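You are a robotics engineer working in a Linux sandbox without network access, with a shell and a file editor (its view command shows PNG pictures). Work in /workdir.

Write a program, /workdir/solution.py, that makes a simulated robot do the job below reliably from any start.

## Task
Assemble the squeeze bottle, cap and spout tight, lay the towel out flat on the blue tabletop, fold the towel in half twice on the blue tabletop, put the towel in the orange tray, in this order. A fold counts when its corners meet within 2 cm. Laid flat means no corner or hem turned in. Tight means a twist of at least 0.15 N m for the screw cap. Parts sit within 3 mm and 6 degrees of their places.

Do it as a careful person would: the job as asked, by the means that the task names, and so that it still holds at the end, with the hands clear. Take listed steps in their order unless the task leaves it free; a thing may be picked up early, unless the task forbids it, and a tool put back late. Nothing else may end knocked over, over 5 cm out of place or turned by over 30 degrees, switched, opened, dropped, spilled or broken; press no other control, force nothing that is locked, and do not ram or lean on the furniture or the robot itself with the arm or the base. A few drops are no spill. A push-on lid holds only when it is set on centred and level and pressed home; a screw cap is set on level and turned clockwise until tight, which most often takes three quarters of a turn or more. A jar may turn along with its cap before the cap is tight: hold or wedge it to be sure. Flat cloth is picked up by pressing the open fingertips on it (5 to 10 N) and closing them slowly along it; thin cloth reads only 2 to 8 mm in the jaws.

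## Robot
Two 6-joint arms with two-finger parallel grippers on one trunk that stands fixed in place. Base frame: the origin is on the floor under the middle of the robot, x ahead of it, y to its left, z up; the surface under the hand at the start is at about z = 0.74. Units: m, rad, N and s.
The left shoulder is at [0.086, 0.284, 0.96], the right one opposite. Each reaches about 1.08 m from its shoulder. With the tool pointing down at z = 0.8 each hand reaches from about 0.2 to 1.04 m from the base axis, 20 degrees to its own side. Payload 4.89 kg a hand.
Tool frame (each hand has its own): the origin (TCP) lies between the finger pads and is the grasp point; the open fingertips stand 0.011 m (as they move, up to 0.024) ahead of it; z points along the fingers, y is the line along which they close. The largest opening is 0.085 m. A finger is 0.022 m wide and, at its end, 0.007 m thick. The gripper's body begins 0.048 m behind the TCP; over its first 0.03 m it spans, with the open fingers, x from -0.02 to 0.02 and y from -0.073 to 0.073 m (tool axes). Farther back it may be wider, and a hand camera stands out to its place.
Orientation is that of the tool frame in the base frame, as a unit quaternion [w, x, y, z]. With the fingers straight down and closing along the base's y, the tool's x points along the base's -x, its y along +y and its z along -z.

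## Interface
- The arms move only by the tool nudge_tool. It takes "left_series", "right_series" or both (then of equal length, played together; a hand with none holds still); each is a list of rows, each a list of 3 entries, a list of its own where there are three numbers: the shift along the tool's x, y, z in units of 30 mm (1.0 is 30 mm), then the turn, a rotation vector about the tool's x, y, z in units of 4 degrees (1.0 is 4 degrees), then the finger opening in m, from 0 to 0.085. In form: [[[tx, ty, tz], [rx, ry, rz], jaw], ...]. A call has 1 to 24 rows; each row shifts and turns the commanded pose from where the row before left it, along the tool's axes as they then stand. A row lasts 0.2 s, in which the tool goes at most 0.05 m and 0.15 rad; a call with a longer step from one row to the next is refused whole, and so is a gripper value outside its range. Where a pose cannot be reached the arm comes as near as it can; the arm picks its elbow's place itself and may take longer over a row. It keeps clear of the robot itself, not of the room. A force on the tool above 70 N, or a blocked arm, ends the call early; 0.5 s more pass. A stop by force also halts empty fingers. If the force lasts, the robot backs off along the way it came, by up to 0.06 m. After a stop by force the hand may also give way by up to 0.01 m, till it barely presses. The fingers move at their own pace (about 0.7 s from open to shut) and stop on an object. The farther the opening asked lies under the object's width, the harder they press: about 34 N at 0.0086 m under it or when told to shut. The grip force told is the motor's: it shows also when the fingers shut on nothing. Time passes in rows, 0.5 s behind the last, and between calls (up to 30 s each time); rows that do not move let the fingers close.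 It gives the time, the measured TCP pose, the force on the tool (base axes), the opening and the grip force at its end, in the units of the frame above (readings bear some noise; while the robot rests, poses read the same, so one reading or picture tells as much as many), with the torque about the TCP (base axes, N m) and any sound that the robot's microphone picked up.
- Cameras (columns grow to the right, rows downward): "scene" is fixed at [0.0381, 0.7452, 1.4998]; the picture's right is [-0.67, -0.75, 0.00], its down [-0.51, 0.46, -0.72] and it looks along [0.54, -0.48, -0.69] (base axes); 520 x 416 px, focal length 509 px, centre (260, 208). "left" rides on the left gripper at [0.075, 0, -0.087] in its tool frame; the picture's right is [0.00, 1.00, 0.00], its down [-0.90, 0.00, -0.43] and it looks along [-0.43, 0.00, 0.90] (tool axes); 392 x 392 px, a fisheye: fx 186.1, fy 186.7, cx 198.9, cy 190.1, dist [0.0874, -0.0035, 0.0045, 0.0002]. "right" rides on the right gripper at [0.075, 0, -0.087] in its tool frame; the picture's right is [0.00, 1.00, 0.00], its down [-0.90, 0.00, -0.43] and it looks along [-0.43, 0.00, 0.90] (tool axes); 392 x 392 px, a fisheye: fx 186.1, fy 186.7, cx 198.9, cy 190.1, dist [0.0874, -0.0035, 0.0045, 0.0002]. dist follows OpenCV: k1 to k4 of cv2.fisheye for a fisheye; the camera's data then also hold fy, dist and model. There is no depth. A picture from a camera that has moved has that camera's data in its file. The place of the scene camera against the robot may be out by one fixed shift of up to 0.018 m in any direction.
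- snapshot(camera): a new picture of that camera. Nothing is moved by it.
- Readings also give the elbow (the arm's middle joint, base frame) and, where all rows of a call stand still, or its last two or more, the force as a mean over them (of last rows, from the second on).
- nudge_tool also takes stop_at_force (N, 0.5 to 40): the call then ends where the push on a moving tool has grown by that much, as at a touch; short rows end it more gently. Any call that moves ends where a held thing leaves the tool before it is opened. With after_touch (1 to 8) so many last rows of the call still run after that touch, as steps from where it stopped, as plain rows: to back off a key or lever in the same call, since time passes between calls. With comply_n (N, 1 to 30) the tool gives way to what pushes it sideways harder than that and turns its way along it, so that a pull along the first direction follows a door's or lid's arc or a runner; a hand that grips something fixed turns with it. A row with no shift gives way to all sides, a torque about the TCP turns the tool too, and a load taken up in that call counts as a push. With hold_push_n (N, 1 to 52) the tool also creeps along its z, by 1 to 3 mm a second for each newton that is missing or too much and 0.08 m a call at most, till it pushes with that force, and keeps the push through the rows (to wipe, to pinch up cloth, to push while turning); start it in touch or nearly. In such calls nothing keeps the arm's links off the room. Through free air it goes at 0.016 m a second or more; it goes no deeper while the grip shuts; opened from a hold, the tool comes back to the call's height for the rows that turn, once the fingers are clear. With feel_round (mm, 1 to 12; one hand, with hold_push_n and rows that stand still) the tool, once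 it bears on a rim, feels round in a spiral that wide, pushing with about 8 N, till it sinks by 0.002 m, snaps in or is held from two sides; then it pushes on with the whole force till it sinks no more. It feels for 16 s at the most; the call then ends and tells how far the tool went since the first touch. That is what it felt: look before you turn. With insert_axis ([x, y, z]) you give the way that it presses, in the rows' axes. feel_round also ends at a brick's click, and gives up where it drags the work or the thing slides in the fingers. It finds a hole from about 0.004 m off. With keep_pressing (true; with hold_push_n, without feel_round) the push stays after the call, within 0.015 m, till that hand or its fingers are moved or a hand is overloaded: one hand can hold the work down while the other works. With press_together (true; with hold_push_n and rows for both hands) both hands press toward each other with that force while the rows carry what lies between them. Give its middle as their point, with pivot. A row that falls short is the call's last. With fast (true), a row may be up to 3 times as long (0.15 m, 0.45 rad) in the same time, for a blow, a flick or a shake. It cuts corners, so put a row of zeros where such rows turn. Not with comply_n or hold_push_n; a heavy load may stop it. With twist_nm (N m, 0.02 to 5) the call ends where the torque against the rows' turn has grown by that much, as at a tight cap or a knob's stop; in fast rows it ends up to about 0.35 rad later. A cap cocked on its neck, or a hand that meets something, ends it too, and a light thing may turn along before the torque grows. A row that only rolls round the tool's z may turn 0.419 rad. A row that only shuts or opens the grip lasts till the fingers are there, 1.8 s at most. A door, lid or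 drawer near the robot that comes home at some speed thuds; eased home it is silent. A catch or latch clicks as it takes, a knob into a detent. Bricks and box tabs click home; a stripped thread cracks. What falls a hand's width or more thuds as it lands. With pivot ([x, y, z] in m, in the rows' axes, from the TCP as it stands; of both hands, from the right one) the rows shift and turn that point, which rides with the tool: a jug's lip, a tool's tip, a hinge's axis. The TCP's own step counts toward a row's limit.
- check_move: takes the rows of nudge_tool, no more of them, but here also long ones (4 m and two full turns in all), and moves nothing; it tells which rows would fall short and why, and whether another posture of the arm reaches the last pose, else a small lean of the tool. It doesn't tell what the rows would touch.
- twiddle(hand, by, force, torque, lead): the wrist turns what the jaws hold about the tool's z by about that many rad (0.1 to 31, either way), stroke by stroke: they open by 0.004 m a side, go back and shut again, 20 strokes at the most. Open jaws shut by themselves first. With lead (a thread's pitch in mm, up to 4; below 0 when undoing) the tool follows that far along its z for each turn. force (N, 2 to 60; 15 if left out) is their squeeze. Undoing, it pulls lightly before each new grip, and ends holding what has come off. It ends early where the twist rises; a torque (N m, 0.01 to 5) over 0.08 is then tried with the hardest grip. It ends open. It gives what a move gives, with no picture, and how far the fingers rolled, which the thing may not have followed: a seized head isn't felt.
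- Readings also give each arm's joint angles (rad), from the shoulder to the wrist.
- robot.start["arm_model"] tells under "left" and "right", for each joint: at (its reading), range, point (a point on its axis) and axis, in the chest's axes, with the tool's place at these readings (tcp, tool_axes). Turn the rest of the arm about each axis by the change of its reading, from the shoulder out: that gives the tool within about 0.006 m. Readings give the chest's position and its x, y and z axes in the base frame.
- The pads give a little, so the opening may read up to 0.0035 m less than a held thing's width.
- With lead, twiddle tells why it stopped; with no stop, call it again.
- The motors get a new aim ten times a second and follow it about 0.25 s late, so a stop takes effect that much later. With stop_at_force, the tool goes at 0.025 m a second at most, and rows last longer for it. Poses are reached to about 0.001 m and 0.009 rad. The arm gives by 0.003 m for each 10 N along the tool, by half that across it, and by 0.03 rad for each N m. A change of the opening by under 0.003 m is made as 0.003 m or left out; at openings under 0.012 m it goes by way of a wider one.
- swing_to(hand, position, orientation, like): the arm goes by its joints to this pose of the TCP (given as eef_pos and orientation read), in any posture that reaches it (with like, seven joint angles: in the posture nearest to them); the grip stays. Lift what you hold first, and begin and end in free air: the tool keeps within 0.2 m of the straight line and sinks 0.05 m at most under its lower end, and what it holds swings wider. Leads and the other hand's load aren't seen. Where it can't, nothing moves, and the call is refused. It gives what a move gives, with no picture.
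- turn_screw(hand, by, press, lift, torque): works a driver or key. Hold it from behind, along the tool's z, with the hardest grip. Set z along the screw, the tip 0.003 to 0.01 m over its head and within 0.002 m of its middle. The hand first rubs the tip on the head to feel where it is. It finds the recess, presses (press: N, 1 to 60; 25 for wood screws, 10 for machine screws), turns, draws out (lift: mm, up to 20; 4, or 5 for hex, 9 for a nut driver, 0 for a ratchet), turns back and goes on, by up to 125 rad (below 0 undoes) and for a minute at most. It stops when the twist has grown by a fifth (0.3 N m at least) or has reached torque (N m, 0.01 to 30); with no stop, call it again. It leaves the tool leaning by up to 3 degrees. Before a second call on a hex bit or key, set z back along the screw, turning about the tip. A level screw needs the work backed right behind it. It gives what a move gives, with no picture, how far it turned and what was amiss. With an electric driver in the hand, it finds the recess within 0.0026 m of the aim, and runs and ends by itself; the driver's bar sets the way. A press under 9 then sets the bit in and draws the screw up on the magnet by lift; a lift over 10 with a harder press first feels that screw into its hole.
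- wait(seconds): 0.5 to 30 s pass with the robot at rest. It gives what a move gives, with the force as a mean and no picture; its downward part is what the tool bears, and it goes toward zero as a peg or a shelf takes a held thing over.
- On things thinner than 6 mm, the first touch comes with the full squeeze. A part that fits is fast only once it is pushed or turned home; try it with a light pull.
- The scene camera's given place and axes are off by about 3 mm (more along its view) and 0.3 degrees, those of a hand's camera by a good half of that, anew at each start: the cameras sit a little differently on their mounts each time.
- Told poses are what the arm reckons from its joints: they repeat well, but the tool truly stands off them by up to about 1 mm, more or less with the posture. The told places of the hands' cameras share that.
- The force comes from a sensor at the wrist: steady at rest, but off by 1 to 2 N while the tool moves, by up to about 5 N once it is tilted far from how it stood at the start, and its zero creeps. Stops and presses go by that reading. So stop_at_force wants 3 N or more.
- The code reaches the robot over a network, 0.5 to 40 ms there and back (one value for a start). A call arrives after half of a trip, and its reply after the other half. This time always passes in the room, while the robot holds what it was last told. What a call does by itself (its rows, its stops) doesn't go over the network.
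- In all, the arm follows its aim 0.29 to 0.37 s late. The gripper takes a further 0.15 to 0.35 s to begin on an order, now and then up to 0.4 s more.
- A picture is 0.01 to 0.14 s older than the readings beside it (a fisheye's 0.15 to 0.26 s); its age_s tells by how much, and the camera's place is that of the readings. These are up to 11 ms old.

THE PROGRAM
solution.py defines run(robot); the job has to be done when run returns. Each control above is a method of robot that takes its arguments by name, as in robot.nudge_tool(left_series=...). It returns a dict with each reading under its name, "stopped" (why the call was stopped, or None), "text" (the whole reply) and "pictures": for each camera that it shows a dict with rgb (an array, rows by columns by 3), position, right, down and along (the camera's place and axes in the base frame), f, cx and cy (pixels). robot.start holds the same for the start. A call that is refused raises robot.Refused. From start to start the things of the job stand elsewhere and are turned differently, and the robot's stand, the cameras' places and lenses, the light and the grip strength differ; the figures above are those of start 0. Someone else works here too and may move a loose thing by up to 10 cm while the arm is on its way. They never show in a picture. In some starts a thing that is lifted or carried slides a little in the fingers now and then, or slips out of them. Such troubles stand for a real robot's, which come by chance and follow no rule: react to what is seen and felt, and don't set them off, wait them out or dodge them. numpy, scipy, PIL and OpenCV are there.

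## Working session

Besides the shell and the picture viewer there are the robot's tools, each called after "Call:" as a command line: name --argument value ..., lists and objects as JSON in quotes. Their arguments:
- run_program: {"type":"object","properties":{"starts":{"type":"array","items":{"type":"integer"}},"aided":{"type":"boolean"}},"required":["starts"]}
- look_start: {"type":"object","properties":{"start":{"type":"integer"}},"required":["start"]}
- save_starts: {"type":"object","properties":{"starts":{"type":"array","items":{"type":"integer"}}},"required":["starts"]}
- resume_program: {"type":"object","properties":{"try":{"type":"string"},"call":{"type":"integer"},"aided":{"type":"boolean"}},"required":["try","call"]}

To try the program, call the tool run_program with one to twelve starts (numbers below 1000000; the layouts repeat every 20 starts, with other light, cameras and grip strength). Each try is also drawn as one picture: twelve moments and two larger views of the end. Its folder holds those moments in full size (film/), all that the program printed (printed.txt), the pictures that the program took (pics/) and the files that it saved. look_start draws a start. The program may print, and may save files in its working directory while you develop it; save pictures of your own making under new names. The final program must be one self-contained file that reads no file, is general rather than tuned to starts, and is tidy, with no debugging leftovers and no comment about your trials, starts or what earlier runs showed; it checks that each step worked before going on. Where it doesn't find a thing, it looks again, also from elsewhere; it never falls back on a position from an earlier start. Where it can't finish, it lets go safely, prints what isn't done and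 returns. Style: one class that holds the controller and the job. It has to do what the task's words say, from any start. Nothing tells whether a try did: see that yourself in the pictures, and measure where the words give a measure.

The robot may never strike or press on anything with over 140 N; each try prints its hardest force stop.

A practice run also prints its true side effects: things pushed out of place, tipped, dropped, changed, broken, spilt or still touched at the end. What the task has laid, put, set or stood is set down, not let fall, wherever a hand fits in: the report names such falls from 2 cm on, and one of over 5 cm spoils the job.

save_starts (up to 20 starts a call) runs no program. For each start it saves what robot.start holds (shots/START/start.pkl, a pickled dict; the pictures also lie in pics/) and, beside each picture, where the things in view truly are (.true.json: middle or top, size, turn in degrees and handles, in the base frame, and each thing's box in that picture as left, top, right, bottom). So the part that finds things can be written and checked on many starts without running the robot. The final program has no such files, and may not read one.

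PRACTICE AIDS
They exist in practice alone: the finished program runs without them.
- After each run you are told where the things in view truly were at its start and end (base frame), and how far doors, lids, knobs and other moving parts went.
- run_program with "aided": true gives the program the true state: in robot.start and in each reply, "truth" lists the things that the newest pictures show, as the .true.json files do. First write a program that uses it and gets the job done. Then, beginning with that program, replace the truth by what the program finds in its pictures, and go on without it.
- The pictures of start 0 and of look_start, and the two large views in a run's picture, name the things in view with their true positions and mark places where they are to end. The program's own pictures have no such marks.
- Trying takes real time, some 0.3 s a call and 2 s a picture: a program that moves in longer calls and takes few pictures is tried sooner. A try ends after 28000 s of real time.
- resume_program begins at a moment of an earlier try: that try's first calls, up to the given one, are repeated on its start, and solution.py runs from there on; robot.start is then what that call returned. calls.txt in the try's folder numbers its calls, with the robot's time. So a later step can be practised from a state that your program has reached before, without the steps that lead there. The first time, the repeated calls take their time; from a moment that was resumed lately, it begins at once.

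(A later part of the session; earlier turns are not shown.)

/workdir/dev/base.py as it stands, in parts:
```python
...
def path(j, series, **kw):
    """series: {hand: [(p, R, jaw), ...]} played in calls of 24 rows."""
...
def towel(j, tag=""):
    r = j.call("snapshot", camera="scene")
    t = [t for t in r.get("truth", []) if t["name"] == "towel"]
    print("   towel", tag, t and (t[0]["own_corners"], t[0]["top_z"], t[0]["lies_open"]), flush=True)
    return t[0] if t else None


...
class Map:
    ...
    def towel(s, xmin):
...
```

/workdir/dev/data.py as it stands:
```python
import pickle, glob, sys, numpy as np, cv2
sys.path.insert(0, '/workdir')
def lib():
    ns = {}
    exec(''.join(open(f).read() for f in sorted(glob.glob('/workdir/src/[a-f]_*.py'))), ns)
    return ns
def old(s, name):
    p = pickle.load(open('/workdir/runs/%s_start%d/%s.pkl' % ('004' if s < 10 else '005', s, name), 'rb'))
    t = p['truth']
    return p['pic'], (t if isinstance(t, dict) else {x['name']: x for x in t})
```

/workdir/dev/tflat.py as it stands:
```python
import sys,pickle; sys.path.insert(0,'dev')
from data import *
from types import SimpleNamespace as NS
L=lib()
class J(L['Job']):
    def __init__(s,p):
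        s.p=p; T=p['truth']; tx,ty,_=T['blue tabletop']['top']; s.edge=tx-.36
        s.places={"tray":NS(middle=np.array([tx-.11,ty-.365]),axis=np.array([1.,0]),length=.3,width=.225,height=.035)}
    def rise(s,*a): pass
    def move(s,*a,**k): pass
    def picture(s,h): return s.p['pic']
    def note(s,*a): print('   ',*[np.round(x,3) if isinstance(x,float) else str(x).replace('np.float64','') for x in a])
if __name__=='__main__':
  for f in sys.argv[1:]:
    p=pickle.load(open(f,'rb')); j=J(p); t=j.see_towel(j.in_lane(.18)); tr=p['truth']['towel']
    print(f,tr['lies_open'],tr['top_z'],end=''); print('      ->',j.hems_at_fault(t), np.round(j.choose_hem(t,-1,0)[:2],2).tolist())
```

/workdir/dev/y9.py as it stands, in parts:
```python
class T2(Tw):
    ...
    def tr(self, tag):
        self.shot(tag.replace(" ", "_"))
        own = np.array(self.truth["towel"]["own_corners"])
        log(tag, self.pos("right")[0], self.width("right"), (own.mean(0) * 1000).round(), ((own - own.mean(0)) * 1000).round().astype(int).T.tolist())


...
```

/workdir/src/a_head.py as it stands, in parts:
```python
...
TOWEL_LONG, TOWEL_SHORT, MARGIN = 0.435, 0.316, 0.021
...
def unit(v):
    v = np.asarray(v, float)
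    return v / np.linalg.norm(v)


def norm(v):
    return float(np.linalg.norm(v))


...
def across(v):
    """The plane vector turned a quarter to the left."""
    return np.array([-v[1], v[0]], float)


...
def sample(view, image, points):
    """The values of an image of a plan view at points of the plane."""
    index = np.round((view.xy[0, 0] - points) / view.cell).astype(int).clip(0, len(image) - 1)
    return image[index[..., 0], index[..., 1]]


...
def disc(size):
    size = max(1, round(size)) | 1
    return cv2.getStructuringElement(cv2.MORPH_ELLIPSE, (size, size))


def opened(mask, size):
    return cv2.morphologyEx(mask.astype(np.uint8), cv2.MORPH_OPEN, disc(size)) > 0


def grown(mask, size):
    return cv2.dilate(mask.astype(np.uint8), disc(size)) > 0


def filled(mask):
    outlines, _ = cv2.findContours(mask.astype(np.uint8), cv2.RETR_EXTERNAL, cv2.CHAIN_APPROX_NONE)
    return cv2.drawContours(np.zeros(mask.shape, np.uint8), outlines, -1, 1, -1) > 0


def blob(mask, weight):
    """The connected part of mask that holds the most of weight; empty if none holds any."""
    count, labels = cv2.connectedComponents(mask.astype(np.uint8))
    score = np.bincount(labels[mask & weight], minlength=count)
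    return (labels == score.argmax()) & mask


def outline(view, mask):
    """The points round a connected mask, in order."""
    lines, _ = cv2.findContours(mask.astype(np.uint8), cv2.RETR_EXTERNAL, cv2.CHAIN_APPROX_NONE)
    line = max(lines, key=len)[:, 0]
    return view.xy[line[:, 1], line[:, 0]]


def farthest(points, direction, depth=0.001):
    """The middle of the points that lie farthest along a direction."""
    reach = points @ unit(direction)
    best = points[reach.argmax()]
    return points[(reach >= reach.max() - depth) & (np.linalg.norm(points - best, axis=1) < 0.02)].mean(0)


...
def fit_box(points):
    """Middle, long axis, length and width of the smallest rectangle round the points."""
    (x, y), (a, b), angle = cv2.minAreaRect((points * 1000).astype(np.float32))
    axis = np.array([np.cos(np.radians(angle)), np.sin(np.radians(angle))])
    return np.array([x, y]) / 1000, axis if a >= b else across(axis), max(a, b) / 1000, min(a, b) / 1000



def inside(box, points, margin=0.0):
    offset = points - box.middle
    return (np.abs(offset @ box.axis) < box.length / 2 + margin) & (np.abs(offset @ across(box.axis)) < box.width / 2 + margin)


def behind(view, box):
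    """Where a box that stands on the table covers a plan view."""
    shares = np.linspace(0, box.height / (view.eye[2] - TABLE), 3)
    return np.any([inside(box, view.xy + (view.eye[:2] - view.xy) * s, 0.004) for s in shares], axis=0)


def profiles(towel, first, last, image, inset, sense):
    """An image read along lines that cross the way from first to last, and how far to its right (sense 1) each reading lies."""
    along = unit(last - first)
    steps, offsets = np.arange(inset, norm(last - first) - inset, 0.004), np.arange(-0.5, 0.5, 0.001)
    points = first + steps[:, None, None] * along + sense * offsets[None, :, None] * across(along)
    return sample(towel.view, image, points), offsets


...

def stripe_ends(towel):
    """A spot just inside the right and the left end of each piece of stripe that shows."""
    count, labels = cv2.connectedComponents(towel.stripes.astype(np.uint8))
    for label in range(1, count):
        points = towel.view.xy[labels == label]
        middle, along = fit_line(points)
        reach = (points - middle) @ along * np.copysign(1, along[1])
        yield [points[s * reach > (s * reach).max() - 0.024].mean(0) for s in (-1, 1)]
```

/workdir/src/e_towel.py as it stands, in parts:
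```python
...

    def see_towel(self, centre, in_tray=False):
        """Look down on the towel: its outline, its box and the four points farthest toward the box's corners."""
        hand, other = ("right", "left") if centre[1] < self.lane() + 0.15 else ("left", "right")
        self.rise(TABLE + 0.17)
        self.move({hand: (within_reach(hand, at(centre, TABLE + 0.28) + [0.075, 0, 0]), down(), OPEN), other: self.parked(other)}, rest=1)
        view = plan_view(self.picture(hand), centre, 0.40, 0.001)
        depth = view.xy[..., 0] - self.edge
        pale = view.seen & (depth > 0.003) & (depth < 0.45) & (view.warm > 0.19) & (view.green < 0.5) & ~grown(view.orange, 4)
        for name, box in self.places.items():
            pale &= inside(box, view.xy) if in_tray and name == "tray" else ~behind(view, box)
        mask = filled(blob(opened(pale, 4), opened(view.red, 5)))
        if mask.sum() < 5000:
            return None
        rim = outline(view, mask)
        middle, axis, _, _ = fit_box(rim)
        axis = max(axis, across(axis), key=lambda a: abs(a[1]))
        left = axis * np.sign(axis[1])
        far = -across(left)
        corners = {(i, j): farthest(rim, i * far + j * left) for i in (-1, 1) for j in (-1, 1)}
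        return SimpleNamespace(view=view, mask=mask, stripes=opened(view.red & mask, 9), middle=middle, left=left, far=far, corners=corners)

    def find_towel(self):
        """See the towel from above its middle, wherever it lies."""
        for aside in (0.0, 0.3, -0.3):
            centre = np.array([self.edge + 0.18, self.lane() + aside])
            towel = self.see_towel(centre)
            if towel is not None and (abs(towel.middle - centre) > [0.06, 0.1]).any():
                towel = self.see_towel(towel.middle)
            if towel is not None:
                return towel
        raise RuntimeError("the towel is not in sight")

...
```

View /tmp/a.png

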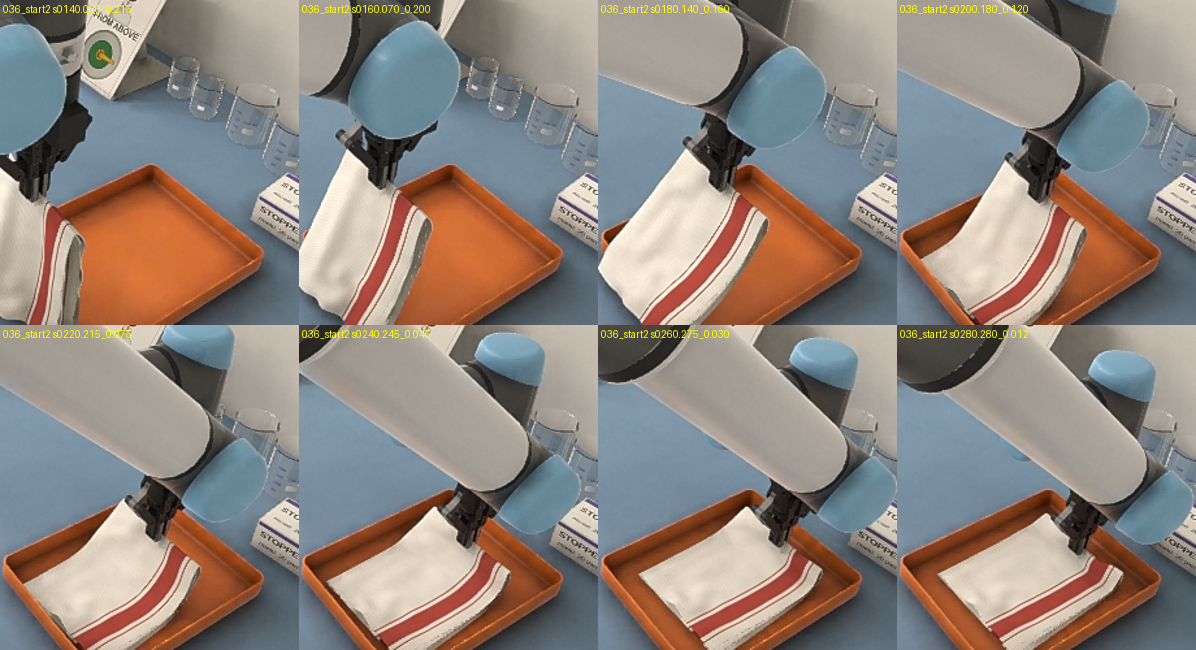

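```bash
cd /workdir
python3 - <<'EOF'
import re
s=open('/workdir/src/e_towel.py').read()
s=s.replace('''    def see_towel(self, centre, in_tray=False):''','''    def see_towel(self, centre):''')
s=s.replace('''        for name, box in self.places.items():
            pale &= inside(box, view.xy) if in_tray and name == "tray" else ~behind(view, box)
''','''        if "holder" in self.places:
            pale &= ~behind(view, self.places["holder"])
''')
open('/workdir/src/e_towel.py','w').write(s)
EOF
cat > dev/tfold.py <<'EOF'
import sys,pickle; sys.path.insert(0,'dev')
from tflat import *
for f in sys.argv[1:]:
    p=pickle.load(open(f,'rb')); j=J(p); tr=p['truth']['towel']
    T=p['truth']
    if 'dip tube holder' in T:
        t=T['dip tube holder']; y=np.radians(t['yaw']); j.places['holder']=NS(middle=np.array(t["centre"][:2]), axis=np.array([np.cos(y), np.sin(y)]), length=.084, width=.052, height=.05)
    t=j.see_towel(p['pos'][:2]-[.075,0])
    if t is None: print(f,None); continue
    c=t.corners; own=np.array(tr['own_corners'])
    gaps=[round(np.linalg.norm(own[i]-own[k])*1000) for i in range(4) for k in range(i) if np.linalg.norm(own[i]-own[k])<.1]
    a=L['chords'](t,c[-1,-1],c[1,-1],t.mask,.012,1); b=L['chords'](t,c[-1,-1],c[-1,1],t.mask,.012,-1)
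    q=lambda v:(np.round([v.min(),np.median(v),v.max()],3).tolist() if len(v) else None)
    m=L['hem_margins'](t,c[-1,-1],c[-1,1],-1)
    print(f[5:],tr['lies_open'],gaps,'area %.2f'%(t.mask.sum()*1e-6/.435/.316),'y',q(a),'x',q(b),'red %.2f'%(t.stripes.sum()*1e-6/.435/.021),'m',q(m))
EOF
python3 dev/tfold.py runs/030_start[0-4]/p*.pkl runs/03[1-6]*/p0[1-9]*.pkl | cut -c1-190
```

```text
030_start0/p002.pkl 0.28 [71, 67] area 0.30 y [0.171, 0.242, 0.267] x [0.112, 0.16, 0.198] red 0.56 m [0.0, 0.024, 0.068]
030_start0/p004.pkl 0.28 [71, 67] area 0.29 y [0.152, 0.24, 0.277] x [0.114, 0.154, 0.194] red 0.54 m [0.0, 0.023, 0.054]
030_start0/p018.pkl 0.77 [] area 0.74 y [0.409, 0.419, 0.424] x [0.216, 0.248, 0.253] red 0.86 m [0.0, 0.0, 0.0]
030_start0/p030.pkl 0.89 [] area 0.94 y [0.358, 0.441, 0.459] x [0.289, 0.291, 0.296] red 1.25 m [0.021, 0.023, 0.024]
030_start0/p045.pkl 0.84 [] area 0.81 y [0.435, 0.439, 0.445] x [0.251, 0.253, 0.255] red 0.90 m [0.0, 0.0, 0.0]
030_start0/p055.pkl 0.99 [] area 1.03 y [0.44, 0.442, 0.448] x [0.317, 0.32, 0.321] red 1.84 m [0.021, 0.022, 0.023]
030_start0/p067.pkl 0.51 [5, 8] area 0.53 y [0.233, 0.448, 0.454] x [0.161, 0.163, 0.164] red 0.95 m [0.021, 0.023, 0.024]
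030_start0/p083.pkl 0.26 [14, 21, 12, 21, 13, 3] area 0.27 y [0.163, 0.165, 0.167] x [0.227, 0.228, 0.23] red 0.48 m [0.0, 0.0, 0.054]
030_start0/p097.pkl 0.28 [15, 60, 46, 45, 35, 26] area 0.29 y [0.162, 0.186, 0.201] x [0.125, 0.226, 0.236] red 0.52 m [0.0, 0.0, 0.08]
030_start1/p002.pkl 0.26 [93, 30] area 0.27 y [0.056, 0.226, 0.253] x [0.101, 0.164, 0.18] red 0.34 m [0.0, 0.022, 0.057]
030_start1/p004.pkl 0.26 [93, 30] area 0.27 y [0.057, 0.226, 0.25] x [0.102, 0.158, 0.18] red 0.33 m [0.0, 0.022, 0.041]
030_start1/p019.pkl 0.52 [] area 0.48 y [0.27, 0.383, 0.405] x [0.139, 0.172, 0.18] red 0.75 m [0.0, 0.0, 0.0]
030_start1/p021.pkl 0.52 [] area 0.49 y [0.291, 0.384, 0.405] x [0.142, 0.174, 0.184] red 0.71 m [0.0, 0.0, 0.0]
030_start1/p035.pkl 0.79 [] area 0.84 y [0.27, 0.393, 0.418] x [0.26, 0.293, 0.297] red 1.28 m [0.0, 0.022, 0.032]
030_start1/p050.pkl 0.84 [] area 0.81 y [0.394, 0.437, 0.455] x [0.238, 0.256, 0.261] red 0.92 m [0.0, 0.0, 0.0]
030_start1/p062.pkl 0.9 [] area 0.96 y [0.016, 0.383, 0.45] x [0.004, 0.292, 0.297] red 1.10 m [0.0, 0.022, 0.024]
030_start1/p075.pkl 0.84 [] area 0.81 y [0.437, 0.44, 0.446] x [0.25, 0.253, 0.254] red 0.95 m [0.0, 0.0, 0.0]
030_start1/p083.pkl 1.0 [] area 1.03 y [0.44, 0.441, 0.45] x [0.317, 0.319, 0.321] red 1.88 m [0.021, 0.022, 0.024]
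030_start1/p095.pkl 0.5 [18, 8] area 0.53 y [0.219, 0.448, 0.457] x [0.16, 0.162, 0.164] red 0.98 m [0.017, 0.022, 0.024]
030_start1/p111.pkl 0.26 [14, 20, 7, 23, 10, 4] area 0.28 y [0.164, 0.167, 0.169] x [0.226, 0.228, 0.232] red 0.49 m [0.0, 0.0, 0.061]
030_start1/p124.pkl 0.28 [34, 65, 41, 61, 48, 21] area 0.30 y [0.16, 0.185, 0.195] x [0.181, 0.232, 0.242] red 0.56 m [0.0, 0.0, 0.02]
030_start2/p002.pkl 0.29 [73] area 0.31 y [0.075, 0.259, 0.265] x [0.117, 0.174, 0.199] red 0.55 m [0.0, 0.023, 0.064]
030_start2/p004.pkl 0.29 [73] area 0.30 y [0.06, 0.252, 0.263] x [0.11, 0.171, 0.197] red 0.46 m [0.0, 0.016, 0.072]
030_start2/p019.pkl 0.57 [] area 0.55 y [0.421, 0.426, 0.432] x [0.165, 0.177, 0.181] red 0.84 m [0.0, 0.0, 0.0]
030_start2/p021.pkl 0.57 [] area 0.55 y [0.421, 0.426, 0.433] x [0.167, 0.178, 0.182] red 0.80 m [0.0, 0.0, 0.0]
030_start2/p035.pkl 0.89 [] area 0.94 y [0.006, 0.444, 0.461] x [0.036, 0.291, 0.293] red 1.23 m [0.0, 0.022, 0.024]
030_start2/p050.pkl 0.84 [] area 0.81 y [0.433, 0.438, 0.445] x [0.251, 0.254, 0.255] red 0.97 m [0.0, 0.0, 0.0]
030_start2/p058.pkl 1.0 [] area 1.02 y [0.438, 0.441, 0.449] x [0.315, 0.319, 0.32] red 1.93 m [0.02, 0.021, 0.023]
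030_start2/p070.pkl 0.49 [5, 4] area 0.52 y [0.225, 0.445, 0.451] x [0.159, 0.161, 0.163] red 0.99 m [0.02, 0.022, 0.023]
030_start2/p086.pkl 0.26 [12, 20, 9, 20, 8, 3] area 0.27 y [0.161, 0.162, 0.164] x [0.224, 0.226, 0.23] red 0.51 m [0.0, 0.0, 0.008]
030_start2/p099.pkl 0.26 [19, 46, 30, 26, 21, 27] area 0.27 y [0.158, 0.168, 0.18] x [0.159, 0.224, 0.229] red 0.52 m [0.0, 0.0, 0.088]
030_start3/p002.pkl 0.27 [85, 72] area 0.30 y [0.08, 0.244, 0.27] x [0.1, 0.163, 0.192] red 0.56 m [0.0, 0.023, 0.064]
030_start3/p004.pkl 0.27 [85, 72] area 0.29 y [0.266, 0.275, 0.278] x [0.099, 0.159, 0.19] red 0.54 m [0.0, 0.024, 0.074]
030_start3/p020.pkl 0.64 [95] area 0.56 y [0.065, 0.411, 0.431] x [0.062, 0.19, 0.224] red 0.89 m [0.0, 0.0, 0.0]
030_start3/p022.pkl 0.64 [95] area 0.57 y [0.063, 0.407, 0.43] x [0.055, 0.192, 0.224] red 0.88 m [0.0, 0.0, 0.0]
030_start3/p034.pkl 0.89 [] area 0.92 y [0.414, 0.432, 0.443] x [0.289, 0.291, 0.307] red 1.51 m [0.008, 0.023, 0.024]
030_start3/p047.pkl 0.84 [] area 0.80 y [0.436, 0.44, 0.446] x [0.249, 0.251, 0.252] red 0.95 m [0.0, 0.0, 0.0]
030_start3/p055.pkl 1.0 [] area 1.03 y [0.442, 0.444, 0.449] x [0.317, 0.318, 0.321] red 1.86 m [0.019, 0.022, 0.023]
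030_start3/p067.pkl 0.5 [2, 9] area 0.53 y [0.234, 0.448, 0.456] x [0.16, 0.162, 0.165] red 0.96 m [0.02, 0.022, 0.024]
030_start3/p083.pkl 0.29 [23, 62, 82] area 0.31 y [0.177, 0.195, 0.216] x [0.177, 0.224, 0.234] red 0.72 m [0.0, 0.005, 0.064]
030_start3/p096.pkl 0.25 [83] area 0.31 y [0.011, 0.125, 0.23] x [0.25, 0.3, 0.309] red 0.62 m [0.0, 0.011, 0.039]
030_start4/p002.pkl 0.26 [81, 66] area 0.28 y [0.06, 0.238, 0.258] x [0.083, 0.149, 0.175] red 0.56 m [0.0, 0.022, 0.047]
030_start4/p004.pkl 0.26 [81, 66] area 0.28 y [0.06, 0.225, 0.258] x [0.088, 0.145, 0.172] red 0.51 m [0.0, 0.02, 0.064]
030_start4/p018.pkl 0.65 [] area 0.60 y [0.076, 0.378, 0.403] x [0.099, 0.222, 0.246] red 0.81 m [0.0, 0.0, 0.0]
030_start4/p030.pkl 0.89 [] area 0.93 y [0.006, 0.432, 0.441] x [0.065, 0.292, 0.318] red 1.60 m [0.0, 0.022, 0.024]
030_start4/p045.pkl 0.87 [] area 0.83 y [0.295, 0.439, 0.447] x [0.253, 0.261, 0.268] red 0.96 m [0.0, 0.0, 0.0]
030_start4/p057.pkl 0.89 [] area 0.95 y [0.441, 0.443, 0.455] x [0.291, 0.292, 0.295] red 1.07 m [0.021, 0.022, 0.022]
030_start4/p065.pkl 0.93 [] area 0.90 y [0.442, 0.444, 0.451] x [0.276, 0.277, 0.28] red 1.07 m [0.007, 0.007, 0.008]
030_start4/p073.pkl 0.9 [] area 0.93 y [0.442, 0.444, 0.451] x [0.284, 0.287, 0.295] red 1.01 m [0.02, 0.021, 0.022]
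030_start4/p081.pkl 0.94 [] area 0.90 y [0.442, 0.443, 0.45] x [0.277, 0.278, 0.281] red 1.02 m [0.009, 0.009, 0.009]
030_start4/p091.pkl 0.9 [] area 0.87 y [0.437, 0.441, 0.45] x [0.267, 0.269, 0.27] red 1.01 m [0.0, 0.003, 0.014]
030_start4/p099.pkl 0.91 [] area 0.93 y [0.442, 0.445, 0.451] x [0.285, 0.287, 0.293] red 0.99 m [0.021, 0.021, 0.023]
030_start4/p107.pkl 0.93 [] area 0.90 y [0.443, 0.444, 0.452] x [0.277, 0.278, 0.281] red 1.02 m [0.008, 0.009, 0.01]
030_start4/p115.pkl 0.9 [] area 0.94 y [0.443, 0.445, 0.451] x [0.285, 0.287, 0.294] red 0.98 m [0.021, 0.022, 0.023]
030_start4/p128.pkl 0.85 [] area 0.81 y [0.437, 0.441, 0.446] x [0.251, 0.253, 0.254] red 0.99 m [0.0, 0.0, 0.0]
030_start4/p138.pkl 1.0 [] area 1.03 y [0.441, 0.444, 0.449] x [0.319, 0.32, 0.321] red 1.99 m [0.02, 0.022, 0.023]
030_start4/p150.pkl 0.51 [5, 8] area 0.53 y [0.306, 0.45, 0.454] x [0.16, 0.162, 0.164] red 1.02 m [0.021, 0.022, 0.023]
030_start4/p166.pkl 0.25 [17, 18, 5, 20, 6, 2] area 0.27 y [0.162, 0.164, 0.167] x [0.227, 0.229, 0.23] red 0.50 m [0.0, 0.0, 0.064]
030_start4/p179.pkl 0.25 [20, 42, 26, 49, 33, 7] area 0.26 y [0.158, 0.162, 0.172] x [0.186, 0.224, 0.232] red 0.50 m [0.0, 0.0, 0.037]
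031_start2/p017.pkl 0.32 [10] area 0.34 y [0.084, 0.117, 0.155] x [0.048, 0.171, 0.19] red 0.50 m [0.0, 0.0, 0.065]
032_start2/p015.pkl 0.26 [17, 46, 29, 48, 31, 4] area 0.27 y [0.16, 0.162, 0.17] x [0.222, 0.226, 0.231] red 0.52 m [0.0, 0.0, 0.009]
033_start2/p015.pkl 0.35 [11, 5] area 0.37 y [0.142, 0.229, 0.278] x [0.038, 0.169, 0.211] red 0.58 m [0.0, 0.0, 0.136]
034_start2/p015.pkl 0.24 [14, 14, 4] area 0.25 y [0.158, 0.161, 0.166] x [0.204, 0.209, 0.225] red 0.46 m [0.0, 0.0, 0.052]
035_start2/p035.pkl 0.26 [22, 51, 29, 59, 36, 18] area 0.27 y [0.153, 0.162, 0.168] x [0.22, 0.226, 0.239] red 0.52 m [0.0, 0.0, 0.043]
036_start2/p033.pkl 0.26 [11, 16, 6, 20, 9, 6] area 0.27 y [0.162, 0.166, 0.17] x [0.222, 0.226, 0.228] red 0.52 m [0.0, 0.0, 0.057]
```

```bash
cd /workdir && python3 - <<'EOF'
s=open('/workdir/src/e_towel.py').read()
old=s[s.index("        if \"holder\" in self.places:"):s.index("    def find_towel")]
new='''        white = closed(opened(pale & (view.warm < 0.6) & (view.light > 0), 5), 27)
        pale &= white | ~behind(view, self.places["tray"])
        if "holder" in self.places:
            pale &= ~behind(view, self.places["holder"])
        mask = filled(blob(opened(pale, 4), opened(view.red, 5)))
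        return measure_towel(view, mask) if mask.sum() > 5000 else None

'''
s=s.replace(old,new)
open('/workdir/src/e_towel.py','w').write(s)
s=open('/workdir/src/a_head.py').read()
s=s.replace('''def grown(mask''','''def closed(mask, size):
    return cv2.morphologyEx(mask.astype(np.uint8), cv2.MORPH_CLOSE, disc(size)) > 0


def grown(mask''')
a=s.index("def profiles("); b=s.index("def stripe_ends")
s=s[:a]+'''def measure_towel(view, mask):
    """The box round the towel's outline, the outline's corners (far or near, left or right) and how well they fill the box."""
    rim = outline(view, mask)
    middle, axis, _, _ = fit_box(rim)
    axis = max(axis, across(axis), key=lambda a: abs(a[1]))
    left = axis * np.sign(axis[1])
    far = -across(left)
    depth, breadth = np.ptp(rim @ far), np.ptp(rim @ left)
    corners = {(i, j): farthest(rim, i * far + j * left) for i in (-1, 1) for j in (-1, 1)}
    blunt = max(norm(middle + (i * depth * far + j * breadth * left) / 2 - c) for (i, j), c in corners.items())
    area = mask.sum() * view.cell ** 2
    return SimpleNamespace(view=view, mask=mask, stripes=opened(view.red & mask, 9), rim=rim, middle=middle, left=left, far=far,
                           corners=corners, depth=depth, breadth=breadth, blunt=blunt, fill=area / (depth * breadth),
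                           spread=area / (TOWEL_LONG * TOWEL_SHORT))


def hem_lies_out(towel, end):
    """Whether the near (-1) or far (1) hem shows at full length, with its whole white margin outside the stripe."""
    right, left = towel.corners[end, -1], towel.corners[end, 1]
    if norm(left - right) < TOWEL_LONG - 0.012:
        return False
    along = unit(left - right)
    steps, offsets = np.arange(0.006, norm(left - right) - 0.006, 0.004), np.arange(-0.07, 0.05, 0.001)
    points = right + steps[:, None, None] * along - end * offsets[None, :, None] * across(along)
    hem, stripe = (np.where(sample(towel.view, image, points), offsets, np.nan) for image in (towel.mask, towel.stripes))
    return bool((np.fmax.reduce(hem, axis=1) - np.fmax.reduce(stripe, axis=1) >= MARGIN - 0.005).all())


'''+s[b:]
open('/workdir/src/a_head.py','w').write(s)
s=open('/workdir/dev/tfold.py').read()
a=s.index("    a=L['chords']")
s=s[:a]+'''    if t.fill>.85 or tr['lies_open']>.75: print(f[5:],tr['lies_open'],gaps,'spread %.2f depth %.3f breadth %.3f fill %.3f blunt %.3f'%(t.spread,t.depth,t.breadth,t.fill,t.blunt),[int(L['hem_lies_out'](t,e)) for e in (-1,1)])
'''
open('/workdir/dev/tfold.py','w').write(s)
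EOF
python3 dev/tfold.py runs/030_start[0-4]/p*.pkl runs/03[1-6]*/p0[1-9]*.pkl | cut -c1-190
```

```text
030_start0/p018.pkl 0.77 [] spread 0.74 depth 0.252 breadth 0.425 fill 0.947 blunt 0.035 [0, 0]
030_start0/p030.pkl 0.89 [] spread 0.94 depth 0.296 breadth 0.469 fill 0.929 blunt 0.022 [1, 0]
030_start0/p045.pkl 0.84 [] spread 0.81 depth 0.254 breadth 0.446 fill 0.980 blunt 0.011 [0, 1]
030_start0/p055.pkl 0.99 [] spread 1.03 depth 0.322 breadth 0.448 fill 0.978 blunt 0.010 [1, 1]
030_start0/p067.pkl 0.51 [5, 8] spread 0.53 depth 0.166 breadth 0.456 fill 0.961 blunt 0.014 [1, 0]
030_start0/p083.pkl 0.26 [14, 21, 12, 21, 13, 3] spread 0.27 depth 0.234 breadth 0.166 fill 0.968 blunt 0.010 [0, 0]
030_start1/p019.pkl 0.52 [] spread 0.48 depth 0.179 breadth 0.417 fill 0.886 blunt 0.065 [0, 0]
030_start1/p021.pkl 0.52 [] spread 0.49 depth 0.183 breadth 0.415 fill 0.880 blunt 0.065 [0, 0]
030_start1/p035.pkl 0.79 [] spread 0.84 depth 0.296 breadth 0.425 fill 0.915 blunt 0.040 [0, 0]
030_start1/p050.pkl 0.84 [] spread 0.81 depth 0.260 breadth 0.453 fill 0.944 blunt 0.028 [0, 0]
030_start1/p062.pkl 0.9 [] spread 0.94 depth 0.297 breadth 0.456 fill 0.957 blunt 0.015 [1, 0]
030_start1/p075.pkl 0.84 [] spread 0.81 depth 0.253 breadth 0.446 fill 0.986 blunt 0.009 [0, 1]
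030_start1/p083.pkl 1.0 [] spread 1.03 depth 0.322 breadth 0.448 fill 0.977 blunt 0.011 [1, 1]
030_start1/p095.pkl 0.5 [18, 8] spread 0.53 depth 0.166 breadth 0.459 fill 0.957 blunt 0.018 [1, 0]
030_start1/p111.pkl 0.26 [14, 20, 7, 23, 10, 4] spread 0.28 depth 0.231 breadth 0.169 fill 0.973 blunt 0.011 [0, 0]
030_start2/p019.pkl 0.57 [] spread 0.55 depth 0.180 breadth 0.439 fill 0.948 blunt 0.013 [0, 0]
030_start2/p021.pkl 0.57 [] spread 0.55 depth 0.181 breadth 0.438 fill 0.950 blunt 0.013 [0, 0]
030_start2/p035.pkl 0.89 [] spread 0.93 depth 0.297 breadth 0.458 fill 0.940 blunt 0.018 [1, 0]
030_start2/p050.pkl 0.84 [] spread 0.81 depth 0.254 breadth 0.445 fill 0.982 blunt 0.008 [0, 1]
030_start2/p058.pkl 1.0 [] spread 1.02 depth 0.321 breadth 0.448 fill 0.975 blunt 0.011 [1, 1]
030_start2/p070.pkl 0.49 [5, 4] spread 0.52 depth 0.167 breadth 0.451 fill 0.953 blunt 0.014 [1, 0]
030_start2/p086.pkl 0.26 [12, 20, 9, 20, 8, 3] spread 0.27 depth 0.230 breadth 0.163 fill 0.977 blunt 0.008 [0, 0]
030_start2/p099.pkl 0.26 [19, 46, 30, 26, 21, 27] spread 0.26 depth 0.227 breadth 0.177 fill 0.880 blunt 0.023 [0, 0]
030_start3/p034.pkl 0.89 [] spread 0.92 depth 0.312 breadth 0.446 fill 0.911 blunt 0.026 [0, 0]
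030_start3/p047.pkl 0.84 [] spread 0.80 depth 0.251 breadth 0.446 fill 0.986 blunt 0.007 [0, 1]
030_start3/p055.pkl 1.0 [] spread 1.03 depth 0.323 breadth 0.448 fill 0.979 blunt 0.010 [1, 1]
030_start3/p067.pkl 0.5 [2, 9] spread 0.53 depth 0.166 breadth 0.458 fill 0.961 blunt 0.013 [1, 0]
030_start4/p030.pkl 0.89 [] spread 0.92 depth 0.318 breadth 0.440 fill 0.898 blunt 0.025 [0, 0]
030_start4/p045.pkl 0.87 [] spread 0.83 depth 0.268 breadth 0.450 fill 0.953 blunt 0.019 [0, 1]
030_start4/p057.pkl 0.89 [] spread 0.95 depth 0.296 breadth 0.454 fill 0.968 blunt 0.012 [1, 0]
030_start4/p065.pkl 0.93 [] spread 0.90 depth 0.279 breadth 0.454 fill 0.975 blunt 0.006 [0, 0]
030_start4/p073.pkl 0.9 [] spread 0.93 depth 0.294 breadth 0.451 fill 0.966 blunt 0.009 [1, 0]
030_start4/p081.pkl 0.94 [] spread 0.90 depth 0.280 breadth 0.452 fill 0.978 blunt 0.006 [0, 0]
030_start4/p091.pkl 0.9 [] spread 0.87 depth 0.269 breadth 0.452 fill 0.979 blunt 0.009 [0, 0]
030_start4/p099.pkl 0.91 [] spread 0.93 depth 0.293 breadth 0.451 fill 0.969 blunt 0.013 [1, 0]
030_start4/p107.pkl 0.93 [] spread 0.90 depth 0.280 breadth 0.452 fill 0.979 blunt 0.007 [0, 0]
030_start4/p115.pkl 0.9 [] spread 0.94 depth 0.293 breadth 0.452 fill 0.971 blunt 0.010 [1, 0]
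030_start4/p128.pkl 0.85 [] spread 0.81 depth 0.253 breadth 0.445 fill 0.990 blunt 0.008 [0, 1]
030_start4/p138.pkl 1.0 [] spread 1.03 depth 0.323 breadth 0.448 fill 0.982 blunt 0.009 [1, 1]
030_start4/p150.pkl 0.51 [5, 8] spread 0.53 depth 0.164 breadth 0.458 fill 0.969 blunt 0.011 [1, 0]
030_start4/p166.pkl 0.25 [17, 18, 5, 20, 6, 2] spread 0.27 depth 0.230 breadth 0.166 fill 0.981 blunt 0.009 [0, 0]
030_start4/p179.pkl 0.25 [20, 42, 26, 49, 33, 7] spread 0.25 depth 0.228 breadth 0.168 fill 0.901 blunt 0.020 [0, 0]
032_start2/p015.pkl 0.26 [17, 46, 29, 48, 31, 4] spread 0.26 depth 0.228 breadth 0.167 fill 0.923 blunt 0.011 [0, 0]
034_start2/p015.pkl 0.24 [14, 14, 4] spread 0.23 depth 0.221 breadth 0.165 fill 0.872 blunt 0.020 [0, 0]
035_start2/p035.pkl 0.26 [22, 51, 29, 59, 36, 18] spread 0.25 depth 0.232 breadth 0.167 fill 0.879 blunt 0.013 [0, 0]
036_start2/p033.pkl 0.26 [11, 16, 6, 20, 9, 6] spread 0.26 depth 0.225 breadth 0.168 fill 0.947 blunt 0.009 [0, 0]
```

```bash
cd /workdir && cat > /tmp/v.py <<'EOF'
import sys,pickle; sys.path.insert(0,'dev')
from tflat import *
import cv2
out=[]
for f in sys.argv[1:]:
    p=pickle.load(open(f,'rb')); j=J(p)
    t=j.see_towel(p['pos'][:2]-[.075,0]); v=t.view
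    o=v.rgb[...,::-1].copy(); e=t.mask^L['opened'](~L['grown'](~t.mask,3),1); o[e]=(255,0,0)
    out.append(o[230:570,230:570])
    print(f, np.percentile(v.light[t.mask&~v.red],[1,5,50]), np.percentile(v.warm[t.mask&~v.red],[50,95,99]))
cv2.imwrite('/tmp/a.png',np.hstack(out))
EOF
python3 /tmp/v.py runs/036_start2/p033.pkl runs/035_start2/p035.pkl runs/032_start2/p015.pkl runs/030_start4/p179.pkl
```

```text
runs/036_start2/p033.pkl [0.04788685 0.17666912 0.40442801] [0.39445853 0.56670418 0.70005298]
runs/035_start2/p035.pkl [0.02886992 0.15674448 0.41601562] [0.39433765 0.57314539 0.71037197]
runs/032_start2/p015.pkl [0.04579163 0.17726612 0.41674995] [0.3942318  0.56530333 0.69169416]
runs/030_start4/p179.pkl [0.05849003 0.20426598 0.43053389] [0.38291073 0.54977226 0.69335413]
```

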